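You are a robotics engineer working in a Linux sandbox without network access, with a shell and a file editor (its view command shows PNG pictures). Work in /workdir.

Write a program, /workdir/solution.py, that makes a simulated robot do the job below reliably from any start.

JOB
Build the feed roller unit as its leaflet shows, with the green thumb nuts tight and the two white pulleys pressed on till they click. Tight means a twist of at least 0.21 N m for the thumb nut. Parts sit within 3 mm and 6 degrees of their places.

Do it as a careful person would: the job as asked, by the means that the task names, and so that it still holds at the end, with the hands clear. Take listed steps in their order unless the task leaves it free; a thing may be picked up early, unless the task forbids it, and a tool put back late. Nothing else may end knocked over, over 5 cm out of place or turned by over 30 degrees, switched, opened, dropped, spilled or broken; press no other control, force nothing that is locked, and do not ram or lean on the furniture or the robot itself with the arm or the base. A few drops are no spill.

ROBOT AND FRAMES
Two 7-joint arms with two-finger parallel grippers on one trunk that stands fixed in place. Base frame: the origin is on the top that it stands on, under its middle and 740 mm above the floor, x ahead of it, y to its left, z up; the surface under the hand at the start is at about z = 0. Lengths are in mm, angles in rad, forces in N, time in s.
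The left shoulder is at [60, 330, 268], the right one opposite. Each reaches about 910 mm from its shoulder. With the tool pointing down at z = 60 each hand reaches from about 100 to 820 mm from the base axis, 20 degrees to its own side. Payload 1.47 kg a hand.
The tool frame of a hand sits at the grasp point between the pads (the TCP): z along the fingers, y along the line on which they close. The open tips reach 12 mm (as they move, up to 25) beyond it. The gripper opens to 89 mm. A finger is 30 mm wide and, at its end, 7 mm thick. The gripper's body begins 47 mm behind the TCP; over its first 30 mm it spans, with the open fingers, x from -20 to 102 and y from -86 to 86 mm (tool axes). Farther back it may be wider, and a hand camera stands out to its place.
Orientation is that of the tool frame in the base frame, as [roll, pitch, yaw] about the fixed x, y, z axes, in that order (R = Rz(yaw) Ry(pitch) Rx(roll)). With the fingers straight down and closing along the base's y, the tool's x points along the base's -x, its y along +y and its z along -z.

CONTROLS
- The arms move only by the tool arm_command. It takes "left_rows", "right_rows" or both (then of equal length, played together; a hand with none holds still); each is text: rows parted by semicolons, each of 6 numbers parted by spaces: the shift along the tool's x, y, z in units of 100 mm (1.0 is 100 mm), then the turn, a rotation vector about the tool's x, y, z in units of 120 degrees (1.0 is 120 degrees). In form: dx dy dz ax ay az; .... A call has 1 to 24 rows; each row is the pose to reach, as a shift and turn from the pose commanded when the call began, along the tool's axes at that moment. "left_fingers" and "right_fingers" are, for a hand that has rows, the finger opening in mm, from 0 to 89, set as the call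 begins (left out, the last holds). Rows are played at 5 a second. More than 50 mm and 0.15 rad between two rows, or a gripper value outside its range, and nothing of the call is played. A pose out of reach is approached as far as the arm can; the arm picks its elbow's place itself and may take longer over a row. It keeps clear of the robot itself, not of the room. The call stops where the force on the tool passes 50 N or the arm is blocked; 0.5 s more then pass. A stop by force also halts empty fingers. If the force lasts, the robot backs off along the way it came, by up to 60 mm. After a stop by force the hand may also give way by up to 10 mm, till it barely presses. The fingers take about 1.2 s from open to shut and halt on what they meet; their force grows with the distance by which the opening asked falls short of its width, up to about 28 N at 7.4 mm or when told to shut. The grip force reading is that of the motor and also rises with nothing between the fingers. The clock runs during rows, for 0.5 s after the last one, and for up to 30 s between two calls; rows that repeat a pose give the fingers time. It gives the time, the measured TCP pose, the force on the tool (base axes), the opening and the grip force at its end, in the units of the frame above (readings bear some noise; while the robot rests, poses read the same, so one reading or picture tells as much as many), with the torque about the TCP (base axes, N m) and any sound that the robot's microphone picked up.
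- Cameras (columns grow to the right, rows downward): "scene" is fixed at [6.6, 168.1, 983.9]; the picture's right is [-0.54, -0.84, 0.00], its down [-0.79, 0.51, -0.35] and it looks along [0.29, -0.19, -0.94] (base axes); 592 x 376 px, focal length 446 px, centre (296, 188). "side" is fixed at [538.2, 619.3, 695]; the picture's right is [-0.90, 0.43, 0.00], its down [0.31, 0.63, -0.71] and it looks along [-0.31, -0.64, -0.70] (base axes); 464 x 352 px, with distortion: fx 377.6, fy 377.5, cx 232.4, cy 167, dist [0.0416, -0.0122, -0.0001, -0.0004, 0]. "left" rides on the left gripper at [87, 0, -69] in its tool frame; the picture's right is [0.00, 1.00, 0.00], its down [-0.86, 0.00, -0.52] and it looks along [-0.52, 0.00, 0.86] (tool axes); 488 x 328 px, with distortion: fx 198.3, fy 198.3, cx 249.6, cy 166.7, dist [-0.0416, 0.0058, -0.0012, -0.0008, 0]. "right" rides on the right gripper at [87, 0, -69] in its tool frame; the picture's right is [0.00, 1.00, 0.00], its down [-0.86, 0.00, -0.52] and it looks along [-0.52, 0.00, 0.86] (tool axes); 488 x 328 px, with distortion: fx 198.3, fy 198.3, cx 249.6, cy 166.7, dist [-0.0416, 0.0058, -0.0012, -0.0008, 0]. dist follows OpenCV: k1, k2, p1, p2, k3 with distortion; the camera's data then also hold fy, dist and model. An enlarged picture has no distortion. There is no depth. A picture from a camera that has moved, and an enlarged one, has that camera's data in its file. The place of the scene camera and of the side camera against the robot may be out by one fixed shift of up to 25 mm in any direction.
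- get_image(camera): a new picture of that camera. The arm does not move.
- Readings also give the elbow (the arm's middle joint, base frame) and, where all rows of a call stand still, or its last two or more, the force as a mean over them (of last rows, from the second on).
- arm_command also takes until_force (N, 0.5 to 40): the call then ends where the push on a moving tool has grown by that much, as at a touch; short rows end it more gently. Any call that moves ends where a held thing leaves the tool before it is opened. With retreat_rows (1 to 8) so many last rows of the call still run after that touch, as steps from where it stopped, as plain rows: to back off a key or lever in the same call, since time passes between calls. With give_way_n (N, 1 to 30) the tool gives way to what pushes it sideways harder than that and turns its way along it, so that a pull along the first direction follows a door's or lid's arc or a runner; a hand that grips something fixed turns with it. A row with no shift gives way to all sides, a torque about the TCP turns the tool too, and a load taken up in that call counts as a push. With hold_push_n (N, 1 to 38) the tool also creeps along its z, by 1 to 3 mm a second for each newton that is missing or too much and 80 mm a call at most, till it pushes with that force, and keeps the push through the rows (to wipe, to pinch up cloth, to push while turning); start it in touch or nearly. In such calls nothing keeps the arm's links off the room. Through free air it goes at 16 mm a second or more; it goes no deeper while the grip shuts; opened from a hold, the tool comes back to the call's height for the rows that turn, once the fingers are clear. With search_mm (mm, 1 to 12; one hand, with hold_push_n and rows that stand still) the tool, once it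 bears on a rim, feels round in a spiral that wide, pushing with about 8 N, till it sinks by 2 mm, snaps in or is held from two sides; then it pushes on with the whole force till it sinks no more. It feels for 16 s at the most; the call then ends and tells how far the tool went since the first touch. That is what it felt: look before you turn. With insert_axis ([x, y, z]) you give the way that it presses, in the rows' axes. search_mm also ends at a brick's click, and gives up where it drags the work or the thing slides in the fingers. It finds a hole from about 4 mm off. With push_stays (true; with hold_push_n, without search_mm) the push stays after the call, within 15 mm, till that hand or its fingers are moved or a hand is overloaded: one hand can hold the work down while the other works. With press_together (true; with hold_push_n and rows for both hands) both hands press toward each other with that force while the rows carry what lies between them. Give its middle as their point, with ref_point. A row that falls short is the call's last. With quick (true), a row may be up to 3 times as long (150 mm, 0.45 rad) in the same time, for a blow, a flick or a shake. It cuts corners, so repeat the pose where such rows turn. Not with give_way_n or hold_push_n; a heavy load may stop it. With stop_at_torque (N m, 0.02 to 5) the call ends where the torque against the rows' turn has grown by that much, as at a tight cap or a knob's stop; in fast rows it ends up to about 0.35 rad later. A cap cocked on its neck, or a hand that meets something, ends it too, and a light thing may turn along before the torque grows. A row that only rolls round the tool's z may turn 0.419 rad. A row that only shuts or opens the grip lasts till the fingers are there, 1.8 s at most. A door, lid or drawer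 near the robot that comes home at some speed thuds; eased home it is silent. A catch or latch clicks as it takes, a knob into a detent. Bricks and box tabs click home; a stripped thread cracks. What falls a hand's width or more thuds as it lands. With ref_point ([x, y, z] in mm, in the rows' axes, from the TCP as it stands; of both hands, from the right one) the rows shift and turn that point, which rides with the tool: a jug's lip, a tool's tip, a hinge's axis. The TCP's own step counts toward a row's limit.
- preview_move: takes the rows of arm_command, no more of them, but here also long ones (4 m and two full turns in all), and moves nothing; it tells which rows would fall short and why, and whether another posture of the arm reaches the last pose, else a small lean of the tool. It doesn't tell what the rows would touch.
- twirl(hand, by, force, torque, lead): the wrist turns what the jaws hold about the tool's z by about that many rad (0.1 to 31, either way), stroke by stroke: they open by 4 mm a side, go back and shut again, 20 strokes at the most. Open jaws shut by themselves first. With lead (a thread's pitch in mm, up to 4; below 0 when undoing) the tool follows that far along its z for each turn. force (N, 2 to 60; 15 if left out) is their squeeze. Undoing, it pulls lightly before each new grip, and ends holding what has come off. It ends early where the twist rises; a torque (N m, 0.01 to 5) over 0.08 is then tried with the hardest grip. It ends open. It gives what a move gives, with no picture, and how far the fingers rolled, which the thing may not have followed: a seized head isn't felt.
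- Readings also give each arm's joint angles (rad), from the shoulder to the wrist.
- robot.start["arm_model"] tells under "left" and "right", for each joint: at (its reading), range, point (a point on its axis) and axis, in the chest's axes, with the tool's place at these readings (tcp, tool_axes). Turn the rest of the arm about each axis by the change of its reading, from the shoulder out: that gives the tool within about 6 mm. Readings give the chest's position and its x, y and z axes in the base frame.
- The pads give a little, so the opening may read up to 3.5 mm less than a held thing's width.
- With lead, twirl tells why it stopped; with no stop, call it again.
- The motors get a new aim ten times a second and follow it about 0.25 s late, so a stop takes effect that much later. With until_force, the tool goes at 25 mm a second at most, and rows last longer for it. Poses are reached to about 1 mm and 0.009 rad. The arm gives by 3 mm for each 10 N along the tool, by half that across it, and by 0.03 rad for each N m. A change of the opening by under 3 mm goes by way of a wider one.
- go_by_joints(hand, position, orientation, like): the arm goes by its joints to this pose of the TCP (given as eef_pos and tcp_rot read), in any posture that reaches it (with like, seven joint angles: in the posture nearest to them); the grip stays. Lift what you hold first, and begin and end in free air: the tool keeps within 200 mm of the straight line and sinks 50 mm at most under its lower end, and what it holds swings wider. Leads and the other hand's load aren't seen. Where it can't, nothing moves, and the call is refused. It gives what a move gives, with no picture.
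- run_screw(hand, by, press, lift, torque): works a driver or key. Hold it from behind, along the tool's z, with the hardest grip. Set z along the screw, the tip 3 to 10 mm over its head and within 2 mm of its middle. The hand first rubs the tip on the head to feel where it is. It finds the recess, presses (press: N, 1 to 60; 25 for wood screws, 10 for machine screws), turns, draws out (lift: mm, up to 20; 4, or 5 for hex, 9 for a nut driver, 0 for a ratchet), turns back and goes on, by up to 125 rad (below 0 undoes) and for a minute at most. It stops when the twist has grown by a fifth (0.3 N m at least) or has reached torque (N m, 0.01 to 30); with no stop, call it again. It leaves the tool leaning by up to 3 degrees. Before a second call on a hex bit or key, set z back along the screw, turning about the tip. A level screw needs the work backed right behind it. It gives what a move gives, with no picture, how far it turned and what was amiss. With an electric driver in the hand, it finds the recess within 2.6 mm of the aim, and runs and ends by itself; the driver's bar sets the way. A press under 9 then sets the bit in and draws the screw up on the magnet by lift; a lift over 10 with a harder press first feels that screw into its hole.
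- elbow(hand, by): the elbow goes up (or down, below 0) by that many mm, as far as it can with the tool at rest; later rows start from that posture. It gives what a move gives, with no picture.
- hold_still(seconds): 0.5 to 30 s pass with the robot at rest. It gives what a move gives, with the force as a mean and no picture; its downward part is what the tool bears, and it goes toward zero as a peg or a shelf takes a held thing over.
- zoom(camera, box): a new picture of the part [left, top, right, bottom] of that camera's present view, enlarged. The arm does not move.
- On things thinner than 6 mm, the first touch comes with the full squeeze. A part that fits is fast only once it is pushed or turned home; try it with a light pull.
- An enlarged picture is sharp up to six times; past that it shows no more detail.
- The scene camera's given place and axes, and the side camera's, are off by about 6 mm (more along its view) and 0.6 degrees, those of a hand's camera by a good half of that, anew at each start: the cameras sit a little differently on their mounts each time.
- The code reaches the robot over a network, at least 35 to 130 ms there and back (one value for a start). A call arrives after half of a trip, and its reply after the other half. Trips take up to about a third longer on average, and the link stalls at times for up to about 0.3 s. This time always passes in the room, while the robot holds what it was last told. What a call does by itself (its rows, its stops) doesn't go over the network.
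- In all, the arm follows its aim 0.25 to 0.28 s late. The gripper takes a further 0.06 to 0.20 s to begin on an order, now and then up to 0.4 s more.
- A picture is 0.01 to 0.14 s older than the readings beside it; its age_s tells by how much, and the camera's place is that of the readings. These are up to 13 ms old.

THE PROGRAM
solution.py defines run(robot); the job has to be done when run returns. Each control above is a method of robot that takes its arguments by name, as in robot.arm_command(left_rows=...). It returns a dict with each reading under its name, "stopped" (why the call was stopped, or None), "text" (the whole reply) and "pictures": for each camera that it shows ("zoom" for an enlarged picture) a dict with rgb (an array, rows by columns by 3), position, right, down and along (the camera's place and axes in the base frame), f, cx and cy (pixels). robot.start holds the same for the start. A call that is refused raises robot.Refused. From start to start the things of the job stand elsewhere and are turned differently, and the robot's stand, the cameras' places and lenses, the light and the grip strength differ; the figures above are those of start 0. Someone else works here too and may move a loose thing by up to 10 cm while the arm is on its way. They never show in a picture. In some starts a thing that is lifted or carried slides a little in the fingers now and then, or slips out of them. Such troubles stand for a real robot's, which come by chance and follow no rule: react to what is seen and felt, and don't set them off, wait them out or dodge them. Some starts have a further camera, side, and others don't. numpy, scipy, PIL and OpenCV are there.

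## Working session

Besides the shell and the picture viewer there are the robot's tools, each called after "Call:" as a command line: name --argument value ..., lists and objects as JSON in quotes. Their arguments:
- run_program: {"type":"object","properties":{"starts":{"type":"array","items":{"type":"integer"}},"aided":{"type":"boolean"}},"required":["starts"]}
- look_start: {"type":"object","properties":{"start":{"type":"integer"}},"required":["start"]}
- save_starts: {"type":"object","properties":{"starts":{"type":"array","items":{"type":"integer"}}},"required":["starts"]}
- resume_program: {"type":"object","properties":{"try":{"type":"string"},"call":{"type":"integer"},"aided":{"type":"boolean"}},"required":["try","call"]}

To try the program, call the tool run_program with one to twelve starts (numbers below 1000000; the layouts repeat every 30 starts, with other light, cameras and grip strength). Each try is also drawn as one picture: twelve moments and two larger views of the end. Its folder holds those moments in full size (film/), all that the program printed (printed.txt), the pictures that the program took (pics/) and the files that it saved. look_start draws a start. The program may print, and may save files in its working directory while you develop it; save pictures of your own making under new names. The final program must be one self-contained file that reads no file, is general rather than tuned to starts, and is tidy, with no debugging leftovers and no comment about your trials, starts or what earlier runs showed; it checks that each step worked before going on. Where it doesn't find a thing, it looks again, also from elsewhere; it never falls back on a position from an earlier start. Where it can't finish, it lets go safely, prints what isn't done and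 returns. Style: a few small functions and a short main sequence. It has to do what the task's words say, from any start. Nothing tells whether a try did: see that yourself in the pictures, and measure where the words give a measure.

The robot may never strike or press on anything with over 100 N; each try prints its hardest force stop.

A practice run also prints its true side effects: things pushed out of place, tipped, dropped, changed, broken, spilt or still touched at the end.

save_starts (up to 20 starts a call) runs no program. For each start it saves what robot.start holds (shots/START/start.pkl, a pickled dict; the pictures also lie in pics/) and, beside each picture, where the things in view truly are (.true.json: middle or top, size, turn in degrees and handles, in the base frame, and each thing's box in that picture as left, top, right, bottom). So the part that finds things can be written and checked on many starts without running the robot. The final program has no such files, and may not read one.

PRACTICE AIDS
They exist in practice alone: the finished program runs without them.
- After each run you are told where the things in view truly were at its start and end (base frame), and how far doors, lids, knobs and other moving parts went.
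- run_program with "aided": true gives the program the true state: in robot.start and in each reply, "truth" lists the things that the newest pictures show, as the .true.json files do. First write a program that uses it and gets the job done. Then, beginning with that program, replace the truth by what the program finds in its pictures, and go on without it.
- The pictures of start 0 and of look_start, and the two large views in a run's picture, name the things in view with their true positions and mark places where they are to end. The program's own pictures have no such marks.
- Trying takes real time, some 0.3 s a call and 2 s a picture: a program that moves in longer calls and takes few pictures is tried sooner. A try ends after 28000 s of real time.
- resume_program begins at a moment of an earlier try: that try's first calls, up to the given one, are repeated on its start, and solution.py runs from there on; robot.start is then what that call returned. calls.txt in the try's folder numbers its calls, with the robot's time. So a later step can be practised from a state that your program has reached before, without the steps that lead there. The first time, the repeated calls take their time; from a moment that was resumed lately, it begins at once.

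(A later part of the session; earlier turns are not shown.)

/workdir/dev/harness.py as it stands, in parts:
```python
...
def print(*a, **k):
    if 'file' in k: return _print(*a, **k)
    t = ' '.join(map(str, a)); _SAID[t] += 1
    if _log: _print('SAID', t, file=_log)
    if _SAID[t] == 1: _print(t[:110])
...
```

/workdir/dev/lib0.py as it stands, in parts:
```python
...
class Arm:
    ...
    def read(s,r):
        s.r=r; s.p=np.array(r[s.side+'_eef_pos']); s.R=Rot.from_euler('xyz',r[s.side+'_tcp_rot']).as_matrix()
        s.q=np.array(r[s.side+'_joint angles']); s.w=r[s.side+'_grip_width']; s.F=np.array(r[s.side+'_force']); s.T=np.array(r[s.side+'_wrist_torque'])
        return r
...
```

```bash
cd /workdir; cat src/60_work*; ls runs/036_start103 | grep -v jpg; ls runs/036_start103/film
```

```text
# ---------------------------------------------------------------- handling

PROBES = np.vstack([circle(radius, 0, count)[:, :3] for radius, count in ((0, 2), (1.3, 5), (0, 1), (2.6, 8))])

# A part is stood up by stages: the tilt at which it is put down, and the pitches of the grips that get it there.
STANDING_UP = [(0, range(0, 61, 10)), (90, range(75, 151, 15)), (180, (150, 165, 180))]


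class Fitter:
    """Takes parts from the bench and fits them to the unit."""

    def __init__(self, bench):
        self.bench, self.failed, self.origin = bench, [], None

    def doubt(self, grip):
        """How much the grips that have failed speak against this one."""
        return sum(1 + 2 * np.exp(-np.sum((tool.axis - grip.tool.axis) ** 2) / 0.06)
                   + 3 * np.exp(-np.sum(turn_between(tool.R, grip.tool.R) ** 2) / 0.25)
                   for arm, tool in self.failed if arm is grip.arm and apart(tool.p, grip.tool.p) < 40)

    def grips(self, part, pitches):
        """The ways to take the part that are still worth a try, the best first."""
        options = grips(part, self.bench.ready_arms(), self.bench.blocks(part), pitches)
        options = [grip._replace(cost=grip.cost + doubt + 0.5 * (grip.arm is not self.bench.active))
                   for grip in options for doubt in [self.doubt(grip)] if doubt < 5.5]
        return sorted(options, key=lambda grip: grip.cost)

    def direct_grip(self, part, step, x, pitches):
        """The best grip with which the part can go straight to its seat, if there is one."""
        shape, options, found = part.shape, [], {}
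        rise = part.pose.axis[2]
        if (abs(rise) if shape.reversible else rise) < 0.995 and not (shape.long or shape is TOP):
            return None
        for grip in self.grips(part, pitches):
            key = (grip.arm, *grip.held.p, grip.pitch)
            if key not in found and len(found) < 12:
                seats = alike(shape, seat_on(grip.arm.base, step, x))
                ways = deliveries(shape, grip.held, seats, self.bench.blocks(part), leeway(step))
                found[key] = easiest(grip.arm, ways)
                options += [grip._replace(cost=grip.cost + cost) for cost, _ in found[key][:1]]
        return min(options, key=lambda grip: grip.cost, default=None)

    def free_spots(self, part):
        """Level, roomy places on the bench within easy reach, the best first."""
        spots = self.bench.base.p * Y + grid(np.arange(140.0, 480, 20), np.arange(-320.0, 321, 20), [0.0])
        level, room = np.zeros(len(spots)), np.full(len(spots), 70.0)
        for block in self.bench.blocks(part):
            beside = block.offsets(spots)[0]
            if block.top < PAD.length + 1:
                inner = block._replace(half=np.subtract(block.half, 30)).offsets(spots)[0] <= 0
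                level, beside = np.where(inner, block.top, level), np.where(inner, 70, 2 * beside)
            room = np.minimum(room, beside - min(block.top + 100 * block.slope, 150) / 4)
        reach = np.min([np.abs(apart(spots, arm.shoulder) - 400) for arm in self.bench.ready_arms()], axis=0)
        cost = (70 - room) / 10 + reach / 150 + apart(spots, self.bench.base.p) / 400
        fits = [Fit(part.shape, Pose(spots[k] + Z * level[k], np.eye(3)), -cost[k]) for k in np.flatnonzero(room > 25)]
        return [fit.pose.p for fit in distinct(fits, 70)]

    def neighbours(self, part, within):
        """The other small loose parts that come so near to the part, the nearest first."""
        gaps = [(part.shape.block(part.pose).offsets(other.pose.p)[0] - other.shape.width / 2, other)
                for other in without(self.bench.loose, part) if other.shape not in (TOP, SHAFT)]
        return [other for gap, other in sorted(gaps, key=lambda pair: pair[0]) if gap < within]

    def make_way(self, parts):
        """Moves one of the parts, or one that is in their way, to where it is easy to take."""
        others = [other for part in parts for other in self.neighbours(part, 40)]
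        if not any(map(self.restage, others + parts if parts[0].shape is TOP else parts + others)):
            self.bench.loose = [part for part in self.bench.loose if part.shape is not parts[0].shape]
            self.failed = []
            raise Trouble(f"there is no way to take the {parts[0].shape.name}")

    def berths(self, part, tilt):
        """Poses at that tilt on the free spots, each with a cost that includes taking the part up again."""
        shape, berths = part.shape, []
        for rank, spot in enumerate(self.free_spots(part)[:5]):
            for azimuth in np.arange(0, 360, 20) * DEG:
                R = leaning(azimuth, tilt * DEG)
                seat = Pose(spot + Z * shape.depth(R), R)
                if azimuth == 0 or tilt == 90:
                    onward = grips(Fit(shape, seat, 1.0), self.bench.ready_arms(), self.bench.blocks(part),
                                   {tilt / 1.5, -tilt / 1.5})
                berths += [(rank / 2 + grip.cost, seat) for grip in onward[:1]]
        return berths

    def beds(self, part):
        """Poses on free stretches of the bench from which a squared part comes to lie flat, each with a cost."""
        shape = part.shape
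        poses = [Pose(spot, spin(Z * azimuth)) for spot in self.free_spots(part)[:12]
                 for azimuth in np.arange(0, 360, 15) * DEG]
        costs = crowding(placed(grid(spread(88, 8), spread(40, 8), [PAD.length + 0.5]), poses), self.bench.blocks(part))
        return [(costs[k], poses[k] @ Pose(Z * shape.depth(shape.slant), shape.slant))
                for k in costs.argsort()[:40] if costs[k] < np.inf]

    def restagings(self, part, tilt, pitches):
        """Ways to put the part down at that tilt: the cost, the grip and the part's new pose."""
        kinds, options, blocks = {}, [], self.bench.blocks(part)
        for grip in self.grips(part, {sign * pitch for pitch in pitches for sign in (-1, 1)}):
            kinds.setdefault((grip.arm, *grip.held.p, grip.pitch), grip)
        if not kinds:
            return []
        berths = self.beds(part) if isinstance(part.shape, Leaning) else self.berths(part, tilt)
        for (onward, berth), grip in product(berths, list(kinds.values())[:9]):
            seat = berth @ Pose(0 * X, spin(Z * np.pi * (grip.pitch > 0)))
            if grip.arm.strain(seat @ grip.held.inverse()) < np.inf:
                ways = easiest(grip.arm, deliveries(part.shape, grip.held, [seat], blocks, 13))
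                options += [(grip.cost + cost + onward, grip, seat) for cost, _ in ways]
        return options

    def stages(self, part):
        """Ways to see and move a part, the most useful first; a lying one may at last be taken by its end faces."""
        if part.shape is not TOP:
            yield from ((part, *stage) for stage in (STANDING_UP[1:2] if part.shape is SHAFT else STANDING_UP))
        if part.shape is TOP or abs(part.pose.axis[2]) < 0.5 and not part.shape.long:
            yield squared(part), 0, range(0, 71, 10)

    def restage(self, part):
        """Sets the part on a free spot as it is best taken, or a stage nearer to that; tells whether it could."""
        for form, tilt, pitches in self.stages(part):
            options = self.restagings(form, tilt, pitches)
            if options:
                _, grip, seat = min(options, key=lambda option: option[0])
                self.take(form, grip)
                if not self.set_down(grip.arm, [seat]):
                    raise Trouble(f"the {part.shape.name} cannot be put down as planned")
                self.bench.search(self.origin._replace(shape=part.shape))
                return True
        return False

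    def clasp(self, part, grip):
        """Looks at the part once more from just above, and shuts the fingers on it."""
        arm, shape, tool = grip.arm, part.shape, grip.tool
        up = unit(Z - tool.R[2, 1] * tool.R[:, 1])
        self.failed.append((arm, tool))
        arm.signs = ""
        if not self.bench.travel(arm, tool.moved(up * (85 if shape is SHAFT else 50))):
            raise Trouble(f"the {arm.side} arm cannot get over the {shape.name}")
        arm.grip(shape.width + SPARE)
        view = arm.look(part.pose.p, size_of(shape))
        seen = scan([view], shape, [part.pose], grid(spread(4, 0.5), spread(4, 0.5), [0.0]))[0].pose
        seen = refine([view], shape, seen, (2, 2, 0, 0, 0, 0))
        self.bench.loose, self.origin = without(self.bench.loose, part), part._replace(pose=tool @ grip.held)
        if seen.score < (0.2 if isinstance(shape, Plate) else 0.35):
            raise Trouble(f"the {shape.name} is not where it was")
        tool = tool.moved(seen.pose.p - part.pose.p)
        if arm.move(tool.moved(up * 20), 12, until_force=6):
            arm.move(tool, 5, until_force=6)
        if np.linalg.norm(arm.pose.p - tool.p) > 3.5:
            raise Trouble(f"the fingers cannot get down to the {shape.name}")
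        if abs(grip.pitch) > 110:  # only a corner of each pad gets to the part, so they go on till they touch
            arm.shift(3 * (tool.axis - up), 1.5, until_force=3)
        held = Pose(arm.pose.inverse().carry(tool.carry(grip.held.p)) * (1, 0, 1), grip.held.R)
        arm.grip(0)
        if not shape.least_width - 4.5 < arm.width < shape.width + 2.5:
            raise Trouble(f"the {shape.name} is not in the fingers")
        arm.load = Load(shape, held)
        self.failed.pop()

    def take(self, part, grip):
        self.clasp(part, grip)
        grip.arm.shift(Z * 25, 8)

    def in_hand(self, arm):
        """Measures where the load now sits in the fingers."""
        shape, pose = arm.load.shape, arm.pose @ arm.load.held
        fit = in_fingers(arm.look(pose.p, size_of(shape) + 10), shape, pose, arm.pose)
        if fit.score > 0.35:
            arm.load = Load(shape, arm.pose.inverse() @ fit.pose)

    def bring(self, arm, seats, over, most_drop):
        """Carries the load to so far over one of the like seats; gives the tool pose that seats it, if it got there."""
        (shape, held), place = arm.load, seats[0].p
        for _, tool in easiest(arm, deliveries(shape, held, seats, self.bench.blocks(), most_drop))[:5]:
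            if self.bench.travel(arm, tool.moved(Z * (place[2] + over - (tool @ held).p[2]))):
                self.in_hand(arm)
                return Pose(place, (tool @ held).R) @ arm.load.held.inverse()
        return None

    def lower(self, arm, height):
        """Takes the tool under that height, if it can; a load that is held up is pressed slowly, to centre it."""
        before = np.inf
        while height < arm.pose.p[2] < before - 0.5:
            arm.feel(Z * (height - 3.5 - arm.pose.p[2]))
            before = arm.pose.p[2]
            if before > height:
                arm.feel(-Z * min(9, before - height + 5), step=0.45, force=13, give=1)
        return arm.pose.p[2] <= height

    def enter(self, arm, tool, mouth):
        """Lowers the load into a mouth that lies so far over the tool pose, probing all round; tells whether it is in.

        A load that lands too high or too low lies farther or nearer along the camera's line of sight than it seemed.
        """
        shape, held = arm.load
        sight = (tool @ held).p - Z * shape.length / 2 - (tool @ arm.mount).p
        level = tool.p[2] + mouth
        for count, offset in enumerate(PROBES):
            miss = sight / sight[2] * np.clip(level - tool.p[2] - mouth, -5, 5)
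            place = (tool.p + offset + miss * (1 if count == 1 else 0.5)) * LEVEL
            if not arm.move(Pose(place + Z * (level + 7), tool.R), 20, until_force=8):
                break
            arm.feel(place - arm.pose.p * LEVEL)
            if self.lower(arm, level - 5.5) or shape is NUT and arm.pose.p[2] < level - 3.2:
                return True
            level = arm.pose.p[2]
        return False

    def slide(self, arm, goal):
        """Guides the engaged load down till the tool is at the goal; where it catches, it is eased up and centred."""
        for place in goal * LEVEL + PROBES[1:6]:
            if self.lower(arm, goal[2] + 2.5):
                return
            arm.feel(Z * 2)
            arm.feel(place - arm.pose.p * LEVEL, force=3)

    def tighten(self, arm, lowest):
        """Runs the nut down till the twist rises; the tool keeps level with it."""
        arm.load = None
        for _ in range(6):
            if arm.twirl(by=31, force=15, torque=0.28, lead=1.25)["stopped"] or arm.pose.p[2] < lowest - 3:
                return
            if arm.pose.p[2] > lowest + 4:
                arm.shift(Z * (lowest + 3 - arm.aim.p[2]))

    def let_go(self, arm):
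        arm.load = None
        if arm.width < 60:
            arm.grip(arm.width + SPARE + 1)
        arm.shift(Z * 30, 10)

    def drive_home(self, arm, step, x):
        """Screws, presses or slides the engaged load to its seat and lets go."""
        seated = arm.pose.moved(seat_on(arm.base, step, x).p - (arm.pose @ arm.load.held).p)
        if step.shape is NUT:
            self.tighten(arm, seated.p[2])
        elif step.shape is PULLEY:
            arm.shift(Z * (seated.p[2] - 12 - arm.aim.p[2]), 2, until_force=30)
        else:
            self.slide(arm, release(step.shape, seated, self.bench.blocks(), leeway(step))[1].p)
        self.let_go(arm)

    def stock(self, shape):
        """The loose parts of that shape, searched for if none is known."""
        for searches in range(3):
            if searches:
                self.bench.search(None)
            parts = [part for part in self.bench.loose if part.shape is shape]
            if parts:
                return parts
        raise Stuck(f"no {shape.name} is to be found")

    def readiest(self, parts, step, x):
        """Of the parts that suit the step, the one that goes most easily straight to the seat, with its grip."""
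        shape = step.shape
        parts = [part for part in parts if part.shape is shape and not (shape is TOP and self.neighbours(part, 2))]
        for pitches in ([0], (-70, *range(-60, 61, 15), 70))[:1 + (shape.long or shape is TOP)]:
            options = [(grip.cost - part.pose.p[2] / 10, part, grip) for part in parts
                       for grip in [self.direct_grip(part, step, x, pitches)] if grip]
            if options:
                return min(options, key=lambda option: option[0])[1:]
        return None

    def choose(self, step, x):
        """The part and the grip for a step, or None if something had to be moved. What lies on the unit goes first."""
        parts, plate = self.stock(step.shape), BASE.block(self.bench.base)
        strays = [part for part in self.bench.loose if plate.offsets(part.pose.p)[0] < 5 and part.shape is not TOP]
        choice = self.readiest(strays, step, x)
        if not choice and any(map(self.restage, strays)):
            return None
        return choice or self.readiest(parts, step, x) or self.make_way(sorted(parts, key=lambda p: -p.pose.axis[2]))

    def engage(self, arm, step, x):
        """Brings the load to its place and starts it there; tells whether it could."""
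        over = entry(step) + UNIT_TOP + 20 - step.mouth
        for _ in range(2):
            tool = self.bring(arm, alike(step.shape, seat_on(arm.base, step, x)), over, leeway(step))
            if tool is None:
                break
            if self.enter(arm, tool, entry(step)):
                return True
            self.bench.inspect(arm, step, x, 0.0)
        return False

    def redo(self, part, step, x):
        """Takes hold of a part that is on the unit but not home, by the nearer arm, and drives it on."""
        options = self.grips(part, [0])
        if options:
            grip = min(options, key=lambda grip: apart(grip.arm.shoulder, part.pose.p) / 50 + grip.cost)
            try:
                self.clasp(part, grip)
                self.in_hand(grip.arm)
                self.drive_home(grip.arm, step, x)
            except Trouble as trouble:
                print(trouble)
                self.let_go(grip.arm)

    def secure(self, step, x, enough):
        """Sees that the part is on the unit, and works on it till it is home and fast."""
        for _ in range(5):
            arm = self.bench.active
            part = self.bench.inspect(arm, step, x, enough)
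            if not part:
                raise Trouble(f"the {step.shape.name} is not on the unit")
            if FAST.get(step.shape, "") in arm.signs and part.pose.p[2] < seat_on(arm.base, step, x).p[2] + 2.5:
                return
            self.redo(part, step, x)
        raise Stuck(f"the {step.shape.name} does not go home")

    def fit(self, step, x):
        """One try at taking a part to its seat; tells whether it is home."""
        choice = self.choose(step, x)
        if not choice:
            return False
        part, grip = choice
        arm, enough = grip.arm, 0.5
        self.take(part, grip)
        try:
            if not self.engage(arm, step, x):
                self.failed.append((arm, grip.tool))
                raise Trouble(f"the {arm.side} arm cannot get the {step.shape.name} into its place")
            enough = 0.42
            self.drive_home(arm, step, x)
        except Slip as slip:
            print(slip)
            self.let_go(arm)
        self.secure(step, x, enough)
        return True

    def set_down(self, arm, seats):
        """Puts the load on the bench, or a standing shaft into its socket; tells whether the arm got there."""
        shape, tool = arm.load.shape, self.bring(arm, seats, 35, 13)
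        if tool is None:
            return False
        if shape is SHAFT and seats[0].axis[2] > 0.99:
            self.enter(arm, tool, 15)
        self.origin = Fit(shape, tool @ arm.load.held, 1.0)
        arm.move(release(shape, tool, self.bench.blocks(), 13)[1].moved(-2 * Z), 3, until_force=3)
        self.let_go(arm)
        return True

    def put_back(self, arm):
        """Sets the load down where it came from, else on a free spot, else right under the hand."""
        shape, pose, _ = self.origin
        spots = [spot + Z * shape.depth(pose.R) for spot in self.free_spots(self.origin)[:3]]
        choices = [[pose]] + [alike(shape, Pose(spot, pose.R)) for spot in spots]
        if not any(self.set_down(arm, seats) for seats in choices):
            arm.shift(-Z * arm.aim.p[2], 5, until_force=3)
            self.let_go(arm)

    def free_hand(self):
        arm = self.bench.active
        if arm and arm.load:
            self.put_back(arm)
        elif arm and arm.pose.p[2] < 200:
            self.let_go(arm)

    def install(self, step, x):
        """Tries till the part is home; after any trouble it frees the hand and looks for what has gone astray."""
        astray, self.failed = False, []
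        for _ in range(16):
            try:
                if astray:
                    self.free_hand()
                    self.bench.search(self.origin)
                if self.fit(step, x):
                    return self.bench.done.append((step, x))
                astray = False
            except Trouble as trouble:
                print(trouble)
                astray = True
        raise Stuck(f"the {step.shape.name} could not be fitted")

    def withdraw(self):
        """Lets go of any load on the bench and takes the hands clear."""
        with suppress(Trouble):
            self.free_hand()
        with suppress(Trouble):
            self.bench.park(self.bench.active or self.bench.arms[0])
calls.txt
film
film.png
log.txt
pics
printed.txt
solution.py
state0184.pkl
state0209.pkl
state0250.pkl
state0277.pkl
state0301.pkl
state0326.pkl
state0352.pkl
state0377.pkl
state0402.pkl
state0459.pkl
state0481.pkl
state0507.pkl
state0531.pkl
state0557.pkl
state0582.pkl
state0607.pkl
state0633.pkl
state0658.pkl
state0683.pkl
state0712.pkl
state0736.pkl
state0847.pkl
tiles.pkl
00_0s.png
01_50s.png
02_85s.png
03_152s.png
04_245s.png
05_397s.png
06_568s.png
07_786s.png
08_972s.png
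09_1232s.png
10_1464s.png
11_1791s.png
```

```bash
cd /workdir; python3 - <<'E'
import cv2,glob,numpy as np
ims=[]
for s in (103,95,61,93):
    f=sorted(glob.glob(f'runs/036_start{s}/film/*.png'))[-1]
    im=cv2.imread(f); print(im.shape); 
    a=cv2.imread(f'runs/036_start{s}/film.png'); print(a.shape)
E
grep -nE '^(>> examine|== examine|>> search)' runs/036_start103/log.txt | tail -40 | cut -c1-170
```

```text
(400, 640, 3)
(1000, 1280, 3)
(400, 640, 3)
(1000, 1280, 3)
(400, 640, 3)
(1000, 1280, 3)
(400, 640, 3)
(1000, 1280, 3)
86:== examine shaft [356.8 361.4  73. ] t0/0 s0.36 -> shaft [355.6 362.1  74.6] t0/135 s0.71 cpu0 #80
92:== examine pillar [346.4 249.9  52. ] t0/0 s0.35 -> pillar [344.7 250.8  51.4] t0/74 s0.92 cpu1 #84
98:== examine shaft [382. 652.  73.] t0/0 s0.38 -> shaft [381.  652.8  74.2] t0/-0 s0.69 cpu0 #88
104:== examine pillar [382. 764.  52.] t0/0 s0.38 -> pillar [381.  764.7  51.2] t0/160 s0.89 cpu0 #92
126:== examine bush [337.5 840.2  13.2] t0/0 s0.60 -> bush [337.3 840.8   7.7] t0/131 s0.77 cpu1 #96
132:== examine roller [229.  755.4  15. ] t0/0 s0.55 -> roller [230.3 753.6  18.3] t0/50 s0.86 cpu1 #100
138:== examine roller [ 93.3 782.6  15. ] t0/0 s0.57 -> roller [ 91.5 783.1   9.8] t0/-36 s0.88 cpu1 #104
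144:== examine nut [124.2 632.2  12. ] t0/0 s0.75 -> nut [122.1 632.6   7.8] t0/67 s0.79 cpu1 #108
150:== examine bush [145.8 573.6  13.2] t0/0 s0.61 -> bush [146.7 571.9   8.3] t0/-143 s0.78 cpu1 #112
158:== examine pulley [108.1 490.4  11. ] t0/0 s0.71 -> pulley [105.5 491.9   5.9] t0/87 s0.87 cpu1 #118
167:== examine sleeve [171.6 456.9  19. ] t0/0 s0.75 -> sleeve [169.9 457.6  15.2] t0/-170 s0.80 cpu1 #125
178:== examine nut [154.3 380.2  12. ] t0/0 s0.66 -> nut [156.8 380.4  14.7] t0/-24 s0.75 cpu1 #134
188:== examine roller [298.6 300.   15. ] t0/0 s0.70 -> roller [298.7 298.4  17.9] t0/0 s0.88 cpu1 #142
206:== examine bush [384.6 299.5  15. ] t90/0 s0.39 -> bush [384.7 301.    9.3] t88/-4 s0.62 cpu24 #158
214:== examine plate [392. 536.   5.] t0/0 s0.86 -> plate [391.2 535.1   3.9] t0/13 s0.74 cpu1 #164
220:== examine bush [442.1 530.6  13.2] t0/0 s0.46 -> bush [442.3 529.9   8.5] t0/-9 s0.80 cpu1 #168
226:== examine sleeve [440.2 728.8  19. ] t0/0 s0.68 -> sleeve [441.3 727.6  14.2] t0/65 s0.91 cpu1 #172
236:== examine pulley [109.4 211.8  11. ] t0/0 s0.72 -> pulley [106.4 211.4   5.9] t0/20 s0.83 cpu0 #180
242:== examine roller [197.3 162.8  15. ] t0/0 s0.75 -> roller [195.5 161.7   9.8] t0/92 s0.87 cpu0 #184
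243:>> search None
332:>> search bush [146.7 571.9   8.3] t0/-143 s0.78
343:== examine bush [146.7 571.9   8.3] t0/-143 s0.78 -> bush [158.8 558.2  11. ] t89/-50 s0.63 cpu8 #250
363:>> search bush [442.3 529.9   8.5] t0/-9 s0.80
375:== examine bush [442.3 529.9   8.5] t0/-9 s0.80 -> None cpu1 #269
386:== examine bush [436.6 578.2  13.2] t0/0 s0.94 -> bush [437.2 578.9   8.9] t0/-164 s0.80 cpu0 #277
627:>> search sleeve [441.3 727.6  14.2] t0/65 s0.91
640:== examine sleeve [441.3 727.6  14.2] t0/65 s0.91 -> None cpu5 #445
657:== examine sleeve [433.6 701.1  19. ] t0/0 s0.50 -> sleeve [436.1 688.3   8.1] t89/83 s0.68 cpu5 #459
685:>> search sleeve [240.  690.7  23. ] t0/-0 s1.00
692:== examine sleeve [240.  690.7  23. ] t0/-0 s1.00 -> sleeve [240.6 692.4  22.1] t0/8 s0.93 cpu0 #481
761:>> search sleeve [240.  690.7  23. ] t0/150 s1.00
769:== examine sleeve [240.  690.7  23. ] t0/150 s1.00 -> sleeve [239.7 690.4  22.3] t0/119 s0.92 cpu0 #531
1068:>> search nut [400.  530.7   8. ] t0/-153 s1.00
1076:== examine nut [400.  530.7   8. ] t0/-153 s1.00 -> nut [400.9 531.9   7.4] t0/-134 s0.77 cpu1 #736
1125:>> search nut [400.9 531.9   7.4] t0/-134 s0.77
1138:== examine nut [400.9 531.9   7.4] t0/-134 s0.77 -> None cpu1 #779
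1239:>> search None
1337:>> search None
```

View /workdir/runs/036_start103/film.png

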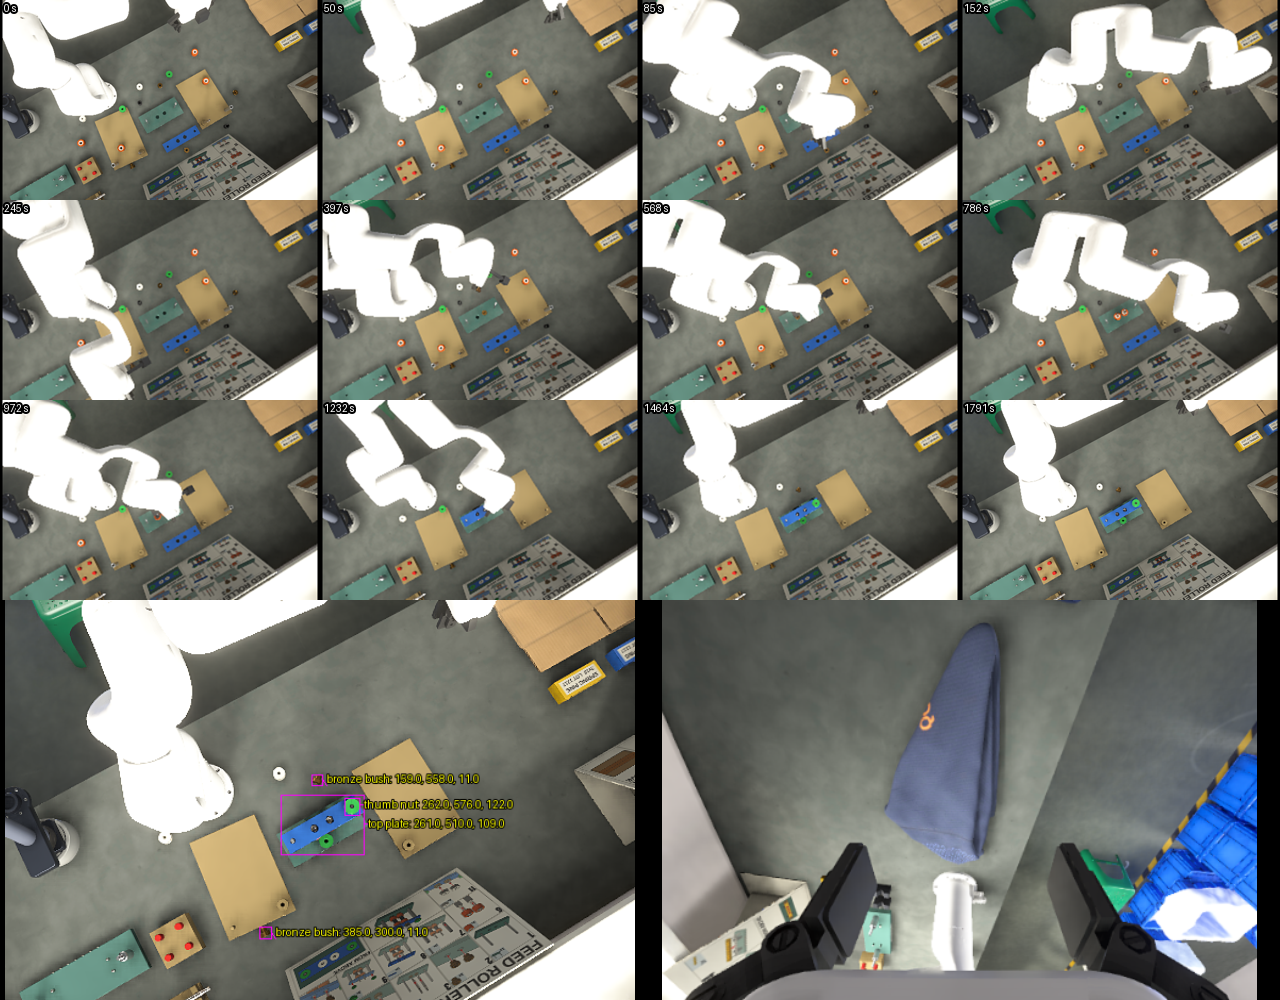

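```bash
cd /workdir; python3 - <<'E'
import cv2,glob,numpy as np
ims=[]
for s in (95,61,93,67):
    a=cv2.imread(f'runs/036_start{s}/film.png'); ims.append(a[600:,:640])
cv2.imwrite('v/a.png',np.vstack([np.hstack(ims[:2]),np.hstack(ims[2:])]))
E
cat src/45_grasp*; sed -n 1,60p src/40_arm*
```

```text
# ----------------------------------------------------------- planning grips

SHOULDERS = [(60.0, 330.0, 0.0), (60.0, -330.0, 0.0)]
MAST = [Block((0, 0), (0, 0), 52, radius=54), Block((15, 0), (40, 35), 102), Block((0, 0), (0, 0), 2000, radius=30)]
# Leaflets slope up along the far side of the bench, and may do so beyond the ends of the survey too.
BOUNDS = [*MAST, Block((1000, 0), (400, 2000), 450),
          *(Block((465, y), (95, 300), 0, slope=SLOPE) for y in (-1240, 1240))]
COLUMNS = [Block(foot, (0, 0), top, radius=radius) for foot in SHOULDERS for top, radius in ((97, 83), (300, 72))]
SPARE, GRAZE, DROPS = 8, 1.0, np.r_[0:4, 4:61:3]

Grip = namedtuple("Grip", "cost arm tool held pitch")


def placed(points, poses):
    return np.array([pose.carry(points) for pose in poses])


def crowding(clouds, blocks):
    """For each cloud of points, a cost for its nearness to things; infinite if they may touch."""
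    clouds = clouds.astype(np.float32)
    middle, lowest = clouds.mean((0, 1)), clouds[..., 2].min(0)
    reach = apart(clouds, middle).max(0) + 20
    gaps = [2 * clouds[..., 2].min(1)]
    for block in blocks:
        near = (reach > block.offsets(middle)[0]) & (lowest < block.top + 300 * block.slope + 10)
        if near.any():
            gaps.append(block.gap(clouds[:, near]).min(1))
    gaps = np.array(gaps)
    return np.where(gaps < 1.5, np.inf, 10 / gaps.clip(1.5, 20) - 0.5).sum(0)


@lru_cache(maxsize=None)
def holds(shape, pitch, handhold):
    """The part's orientation in the shut fingers, pitched by so many degrees, its possible places and their costs."""
    R, tip, (low, high) = spin(Y * pitch * DEG) @ FLIP, tip_reach(shape.width), shape.waist
    anchors = grid(spread(24, 2) if pitch else [0], [0], tip - np.arange(-12, 24))
    places = anchors - R @ (handhold, 0, high - min((high - low) / 2, 12))
    contact = places[:, None] + grid([handhold], [0], np.arange(low + 0.25, high, 0.5)) @ R.T
    along, down = contact[..., 0], contact[..., 2]
    inside = (np.minimum(15 - np.abs(along), tip - down) / 4).clip(0, 1) * (down > tip - 40) + 1e-9
    enough = 20 if shape.long else min(10, 0.6 * (high - low))
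    off_middle = np.abs(np.average(along, 1, inside)) + abs(handhold)
    under_foot = ((places[:, None] - grid([-15, 15], [0], [tip])) @ R)[..., 2].max(1) - shape.length / 2
    drop = (under_foot + 2).clip(0) * (abs(pitch) < 75)
    costs = 8 / np.minimum(inside.sum(1) / 2, enough) + (tip - anchors[:, 2]) / 50 + off_middle / 20 + (drop / 3) ** 2
    possible = (inside.sum(1) > 6) & (places[:, 2] + (shape.corners @ R[2]).min() > -42)
    return R, places[possible], costs[possible]


def grips(part, arms, blocks, pitches):
    """Ways for the arms to take hold of the part where it rests, the best first."""
    shape, hand, options = part.shape, gripper(part.shape.width + SPARE), []
    tips = grid([-15, -5, 5, 15], np.outer([-1, 1], (shape.width + SPARE) / 2 + np.array([0, 7])).ravel(),
                [tip_reach(shape.width)])
    ends = [np.eye(3), FLIP][:1 + shape.reversible]
    for end, roll, pitch, handhold in product(ends, shape.rolls, pitches, shape.handholds):
        held, places, costs = holds(shape, pitch, handhold)
        R = part.pose.R @ end @ spin(Z * roll) @ held.T
        if R[2, 2] > -0.4 or abs(R[2, 1]) > 0.55 or not len(places):
            continue
        costs = costs + crowding(part.pose.p + (tips - places[:, None]) @ R.T + Z * GRAZE, blocks)
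        place = places[costs.argmin()]
        tool = Pose(part.pose.p - R @ place, R)
        near = crowding(placed(hand, [tool]) + Z * GRAZE, blocks)[0]
        cost = costs.min() + 3 * R[2, 1] ** 2 + 2 * (1 + R[2, 2]) + near / 2
        options += [Grip(cost + arm.strain(tool), arm, tool, Pose(place, held), pitch) for arm in arms]
    return sorted((grip for grip in options if grip.cost < np.inf), key=lambda grip: grip.cost)


def squared(part):
    """A plate in any pose, or a turned part on its side, as the upright bar that it fills."""
    along = part.pose.R[:, 0] if part.shape is TOP else unit(np.cross(Z, part.pose.axis))
    across = unit(np.cross(Z, along))
    R = np.c_[along, across, np.cross(along, across)]
    _, sideways, upward = part.pose.axis @ R
    roll = np.arctan(sideways / upward) if part.shape is TOP else np.arctan2(sideways, upward)
    return Fit(Leaning(part.shape, -roll), Pose(part.pose.p, R), part.score)


def release(shape, tool, blocks, most_drop):
    """The best pose, at the tool pose or straight over it, in which to open the fingers, with its cost."""
    drops, hand = DROPS[DROPS <= most_drop], tool.carry(gripper(shape.width + SPARE))
    costs = crowding(hand + Z * drops[:, None, None], blocks) / 2 + drops / 4
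    return costs.min() + 2 * (1 + tool.R[2, 2]), tool.moved(Z * drops[costs.argmin()])


def alike(shape, seat):
    """The poses, turned about the vertical, in which the part fills the same seat."""
    return [Pose(seat.p, spin(Z * roll) @ seat.R) for roll in shape.rolls]


def deliveries(shape, held, seats, blocks, most_drop):
    """Tool poses from which the held part can be let go at one of the seats or a little over it, each with a cost."""
    tools = [seat @ held.inverse() for seat in seats]
    return [release(shape, tool, blocks, most_drop) for tool in tools if tool.R[2, 2] < -0.3]


def easiest(arm, options):
    """Of tool poses with costs, unlike ones that the arm can take, with what they cost it, the best first."""
    kept = []
    for cost, tool in sorted(((cost + arm.strain(tool), tool) for cost, tool in options), key=lambda option: option[0]):
        if cost < np.inf and all(np.linalg.norm(turn_between(other.R, tool.R)) + apart(other.p, tool.p) / 60 > 0.6
                                 for _, other in kept):
            kept.append((cost, tool))
    return kept
# --------------------------------------------------------------------- arm

class Trouble(Exception):
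    """A step went wrong in a way that calls for another look and another try."""


class Slip(Trouble):
    """The load has left the fingers."""


class Stuck(Exception):
    """A step cannot be finished."""


def tip_reach(width):
    """How far the finger tips stand beyond the TCP at that opening."""
    return np.sqrt(56.3 ** 2 - ((width - 17) / 2) ** 2) - 31.0


@lru_cache(maxsize=None)
def gripper(width, spacing=7):
    """Points on the gripper's and wrist's surface, in the tool frame."""
    tip, w = tip_reach(width), width / 2
    boxes = [((-15, w, tip - 42), (15, w + 7, tip), 1), ((-9, w + 7, tip - 47), (9, w + 13, tip - 11), 1),
             ((-16, w + 7, -47), (16, w + 24, tip - 43), 1), ((-16, w + 24, -60), (16, w + 38, tip - 53), 1),
             ((-16, w + 38, -85), (16, w / 1.5 + 57, -38), 1), ((-20, 0, -120), (32, 52, -47), 1),
             ((-57, 0, -118), (-33, 22, -82), 1), ((32, 0, -120), (80, 17, -88), 1),
             ((70, 0, -97), (108, 17, -66), 1), ((-42, 0, -310), (42, 48, -120), 3)]
    points = []
    for low, high, coarse in boxes:
        inside = grid(*(np.linspace(a, b, int((b - a) / spacing / coarse) + 2) for a, b in zip(low, high)))
        points.append(inside[((inside == low) & [True, False, True] | (inside == high)).any(1)
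                             | (inside[:, 1] == w)])
    return np.vstack([np.vstack(points), np.vstack(points) * (1, -1, 1)])


Load = namedtuple("Load", "shape held")


class Arm:
    """One arm with its gripper and camera, and the load that it holds."""

    def __init__(self, robot, side):
        self.robot, self.side, self.load, self.signs = robot, side, None, ""
        self.sign = 1 if side == "left" else -1
        self.shoulder = np.array([60.0, 330.0 * self.sign, 268.0])
        self.other_shoulder = np.array([95.0, -330.0 * self.sign, 262.0])
        self.note(robot.start)
        self.lens = robot.start["pictures"][side]
        self.mount = self.pose.inverse() @ camera_pose(self.lens)
        self.error, self.grey, self.base = np.zeros(6), np.ones(3), None

    def note(self, reply, aim=None):
        """Takes in a reply's readings; the aim stands unless the tool was held back from it."""
        names = ("eef_pos", "tcp_rot", "grip_width")
        place, angles, self.width = (np.array(reply[f"{self.side}_{name}"]) for name in names)
        self.pose = Pose(place, Rotation.from_euler("xyz", angles).as_matrix())
        slack = 2.5 if "out of reach" in reply.get("text", "") else 7
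        self.arrived = aim is not None and not reply["stopped"] and np.linalg.norm(aim.p - place) < slack
        self.aim = aim if self.arrived else self.pose
```

View /workdir/v/a.png

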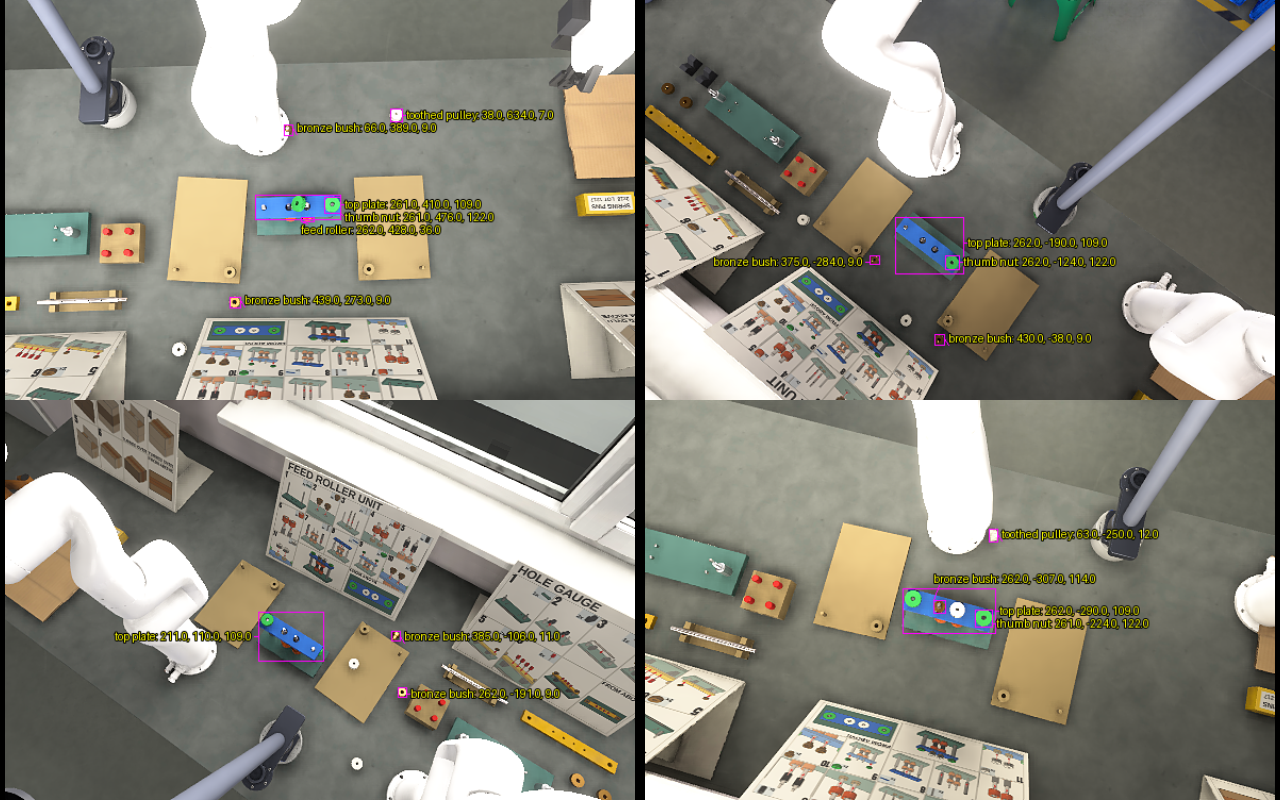

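```bash
cd /workdir; python3 - <<'E'
import glob,re,os
tot=0
for d in sorted(glob.glob('runs/0[1-3]*_start*')):
    p=d+'/printed.txt'
    if not os.path.exists(p): continue
    src=open(d+'/solution.py').read()
    inj='injected' in src or '_PRACTICE' in src and '_PRACTICE = True' in src
    L=d+'/log.txt'
    t=open(L).read() if os.path.exists(L) else open(p).read()
    n=len(re.findall('slipped out',t))
    if n and not inj: print(d,n,'log' if os.path.exists(L) else '', 'GIVEN' if 'Given up' in t else '')
E
grep -n "leaves\|left the\|slip" runs/035_start117/calls.txt | head; head -c 600 runs/035_start117/calls.txt; sed -n 60,165p src/40_arm*
```

```text
runs/018_start0 1 log 
runs/018_start2 2 log 
runs/020_start0 4 log 
runs/020_start21 4 log 
runs/020_start8 12 log GIVEN
runs/021_start13 4 log 
runs/021_start14 2 log GIVEN
runs/021_start8 6 log 
runs/023_start16 4 log 
runs/023_start17 4 log 
runs/023_start18 1 log 
runs/023_start19 1 log 
runs/023_start20 1 log 
runs/023_start26 2 log 
runs/025_start32 1 log 
runs/025_start41 1 log GIVEN
runs/025_start47 1 log GIVEN
runs/025_start52 5 log GIVEN
runs/030_start71 2 log 
runs/031_start61 2 log 
runs/031_start67 3 log 
runs/031_start70 7 log 
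runs/031_start72 1 log 
runs/031_start74 4 log 
runs/031_start85 3 log 
runs/031_start86 2 log GIVEN
runs/034_start70 4 log 
runs/035_start103 1  
runs/035_start117 7  
runs/035_start94 1  
1 0.8 s arm_command
2 4.3 s go_by_joints
3 8.0 s go_by_joints
4 9.5 s go_by_joints
5 9.6 s zoom
6 11.3 s go_by_joints
7 11.5 s zoom
8 14.2 s go_by_joints
9 14.3 s zoom
10 16.6 s go_by_joints
11 16.7 s zoom
12 19.7 s go_by_joints
13 19.9 s zoom
14 22.5 s go_by_joints
15 22.6 s zoom
16 24.4 s go_by_joints
17 24.5 s zoom
18 26.6 s go_by_joints
19 26.7 s zoom
20 30.8 s go_by_joints
21 32.4 s go_by_joints
22 32.5 s zoom
23 34.0 s go_by_joints
24 34.2 s zoom
25 36.2 s go_by_joints
26 36.3 s zoom
27 38.5 s go_by_joints
28 38.7 s zoom
29 41.7 s go_by_joints
30 41.8 s zoom
31 43.7 s go_by_joints
32 43.        self.aim = aim if self.arrived else self.pose
        self.signs += f"{reply.get('heard')} {reply.get('stopped')} "
        if self.load and (self.width < 0.62 * self.load.shape.least_width or "left the tool" in self.signs):
            lost, self.load = self.load.shape, None
            raise Slip(f"the {lost.name} slipped out of the fingers")
        return reply

    def hull(self, spacing):
        """Points on the hand, with its fingers open and shut, and on its load."""
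        load = [self.load.held.carry(self.load.shape.corners)] if self.load else []
        return np.vstack([gripper(89, spacing), gripper(17, spacing), *load])

    def command(self, poses, fingers=None, **options):
        rows = [np.r_[step.p / 100, turn_between(np.eye(3), step.R) / (120 * DEG)]
                for step in (self.aim.inverse() @ pose for pose in poses)]
        options[self.side + "_rows"] = "; ".join(" ".join(f"{value:.5f}" for value in row) for row in rows)
        if fingers is not None:
            options[self.side + "_fingers"] = float(fingers)
        return self.note(self.robot.arm_command(**options), poses[-1])

    def move(self, target, step=30.0, **options):
        """Goes straight to the target; tells whether it got there."""
        while True:
            shift, turn = target.p - self.aim.p, turn_between(self.aim.R, target.R)
            count = int(max(np.linalg.norm(shift) / step, np.linalg.norm(turn) / 0.13)) + 1
            self.command([Pose(self.aim.p + shift * k / count, spin(turn * k / count) @ self.aim.R)
                          for k in range(1, min(count, 24) + 1)], **options)
            if count <= 24 or not self.arrived:
                return self.arrived

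    def shift(self, by, step=30.0, **options):
        return self.move(self.aim.moved(by), step, **options)

    def feel(self, by, step=3.0, force=5, give=1.5):
        """Shifts the tool gently, giving way sideways, till it meets something."""
        self.shift(by, step, until_force=force, give_way_n=give)

    def grip(self, width):
        return self.command([self.aim], fingers=width)

    def twirl(self, **options):
        return self.note(self.robot.twirl(hand=self.side, **options))

    def posture(self, pose):
        """Joint angles for the pose with the elbow up and the arm in one plane."""
        wrist = pose.p - WRIST * pose.axis - self.shoulder
        azimuth, out = bearing(wrist), np.hypot(*wrist[:2]) - 76
        bend = np.arccos(np.clip((out ** 2 + wrist[2] ** 2 - 297.7 ** 2 - 351.2 ** 2) / (2 * 297.7 * 351.2), -0.92, 1))
        lift = np.arctan2(out, wrist[2]) - np.arctan2(351.2 * np.sin(bend), 297.7 + 351.2 * np.cos(bend)) - 0.178
        fold = bend + 0.401
        nod = np.pi - lift - fold - np.arcsin(pose.axis @ heading(azimuth))
        roll = wrap(bearing(pose.R[:, 1]) + np.pi / 2 - azimuth)
        return np.array([-self.sign * azimuth, lift, 0, fold, 0, nod, self.sign * roll])

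    def strain(self, pose):
        """How awkward the pose is for the arm; infinite if it is out of reach."""
        wrist = pose.p - WRIST * pose.axis - self.shoulder
        out = np.hypot(*wrist[:2])
        span = np.hypot(out - 76, wrist[2])
        first, *_, nod, roll = self.posture(pose)
        if out < 130 or not 116 < span < 632 or abs(roll) > 2.85 or abs(first) > 2.6 or not -1.0 < nod < 2.6:
            return np.inf
        cost = max(0, 260 - out) / 50 + max(0, (150 - span) / 15, (span - 570) / 40) + max(0, abs(roll) - 2.0)
        if apart(pose.p, self.other_shoulder) < 350:
            hand = pose.carry(gripper(40, 15)) - self.other_shoulder
            if np.linalg.norm(hand, axis=1).min() < 100:
                return np.inf
            cost += np.clip(125 - apart(hand, 0).min(), 0, 50) / 8
        return cost

    def swing(self, target):
        """Goes to the target by the joints, with the tool hanging nearly straight; tells whether it could."""
        if tilt_of(-self.aim.axis) > 0.45:
            self.move(more_upright(self.aim, 0.4))
        goal = more_upright(target, 0.4) if tilt_of(-target.axis) > 0.45 else target
        angles = Rotation.from_matrix(goal.R).as_euler("xyz")
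        try:
            self.note(self.robot.go_by_joints(hand=self.side, position=goal.p.tolist(), orientation=angles.tolist(),
                                              like=self.posture(goal).tolist()), goal)
        except self.robot.Refused:
            return False
        return self.arrived and (goal is target or self.move(target))

    def look(self, point, size):
        """An enlarged picture, about size mm high at the point."""
        x, y, depth = (self.pose @ self.mount).inverse().carry(point)
        half = np.clip(size / depth * self.lens["f"] / 2, 27, 164) * np.array([488 / 328, 1])
        bent = 1 + self.lens["dist"][0] * (x * x + y * y) / depth ** 2
        middle = np.array([self.lens["cx"], self.lens["cy"]]) + self.lens["f"] * bent * np.array([x, y]) / depth
        middle = middle.clip(half, np.array([488, 328]) - half)
        box = np.r_[middle - half, middle + half].round().astype(int).tolist()
        return View(self.robot.zoom(camera=self.side, box=box)["pictures"]["zoom"], depth, self.error, self.grey)

    def sights(self, eye, point):
        """Tool poses that put the camera at eye with the point in clear view, each with a cost."""
        options = []
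        for yaw, pitch in product(range(0, 360, 15), range(-24, 40, 12)):
            R = pointing_down(yaw * DEG, pitch * DEG)
            x, y, z = unit(point - eye) @ R
            offside = np.hypot(np.arctan2(-x, z) / DEG - 17, np.arcsin(y) / DEG / 2) / 8
            pose = Pose(eye - R @ self.mount.p, R)
            if offside < 2 and self.strain(pose) < np.inf:
                turn = np.linalg.norm(turn_between(self.aim.R, R))
                options.append((offside ** 2 + abs(pitch) / 30 + 0.4 * turn + self.strain(pose), pose))
        return options
```

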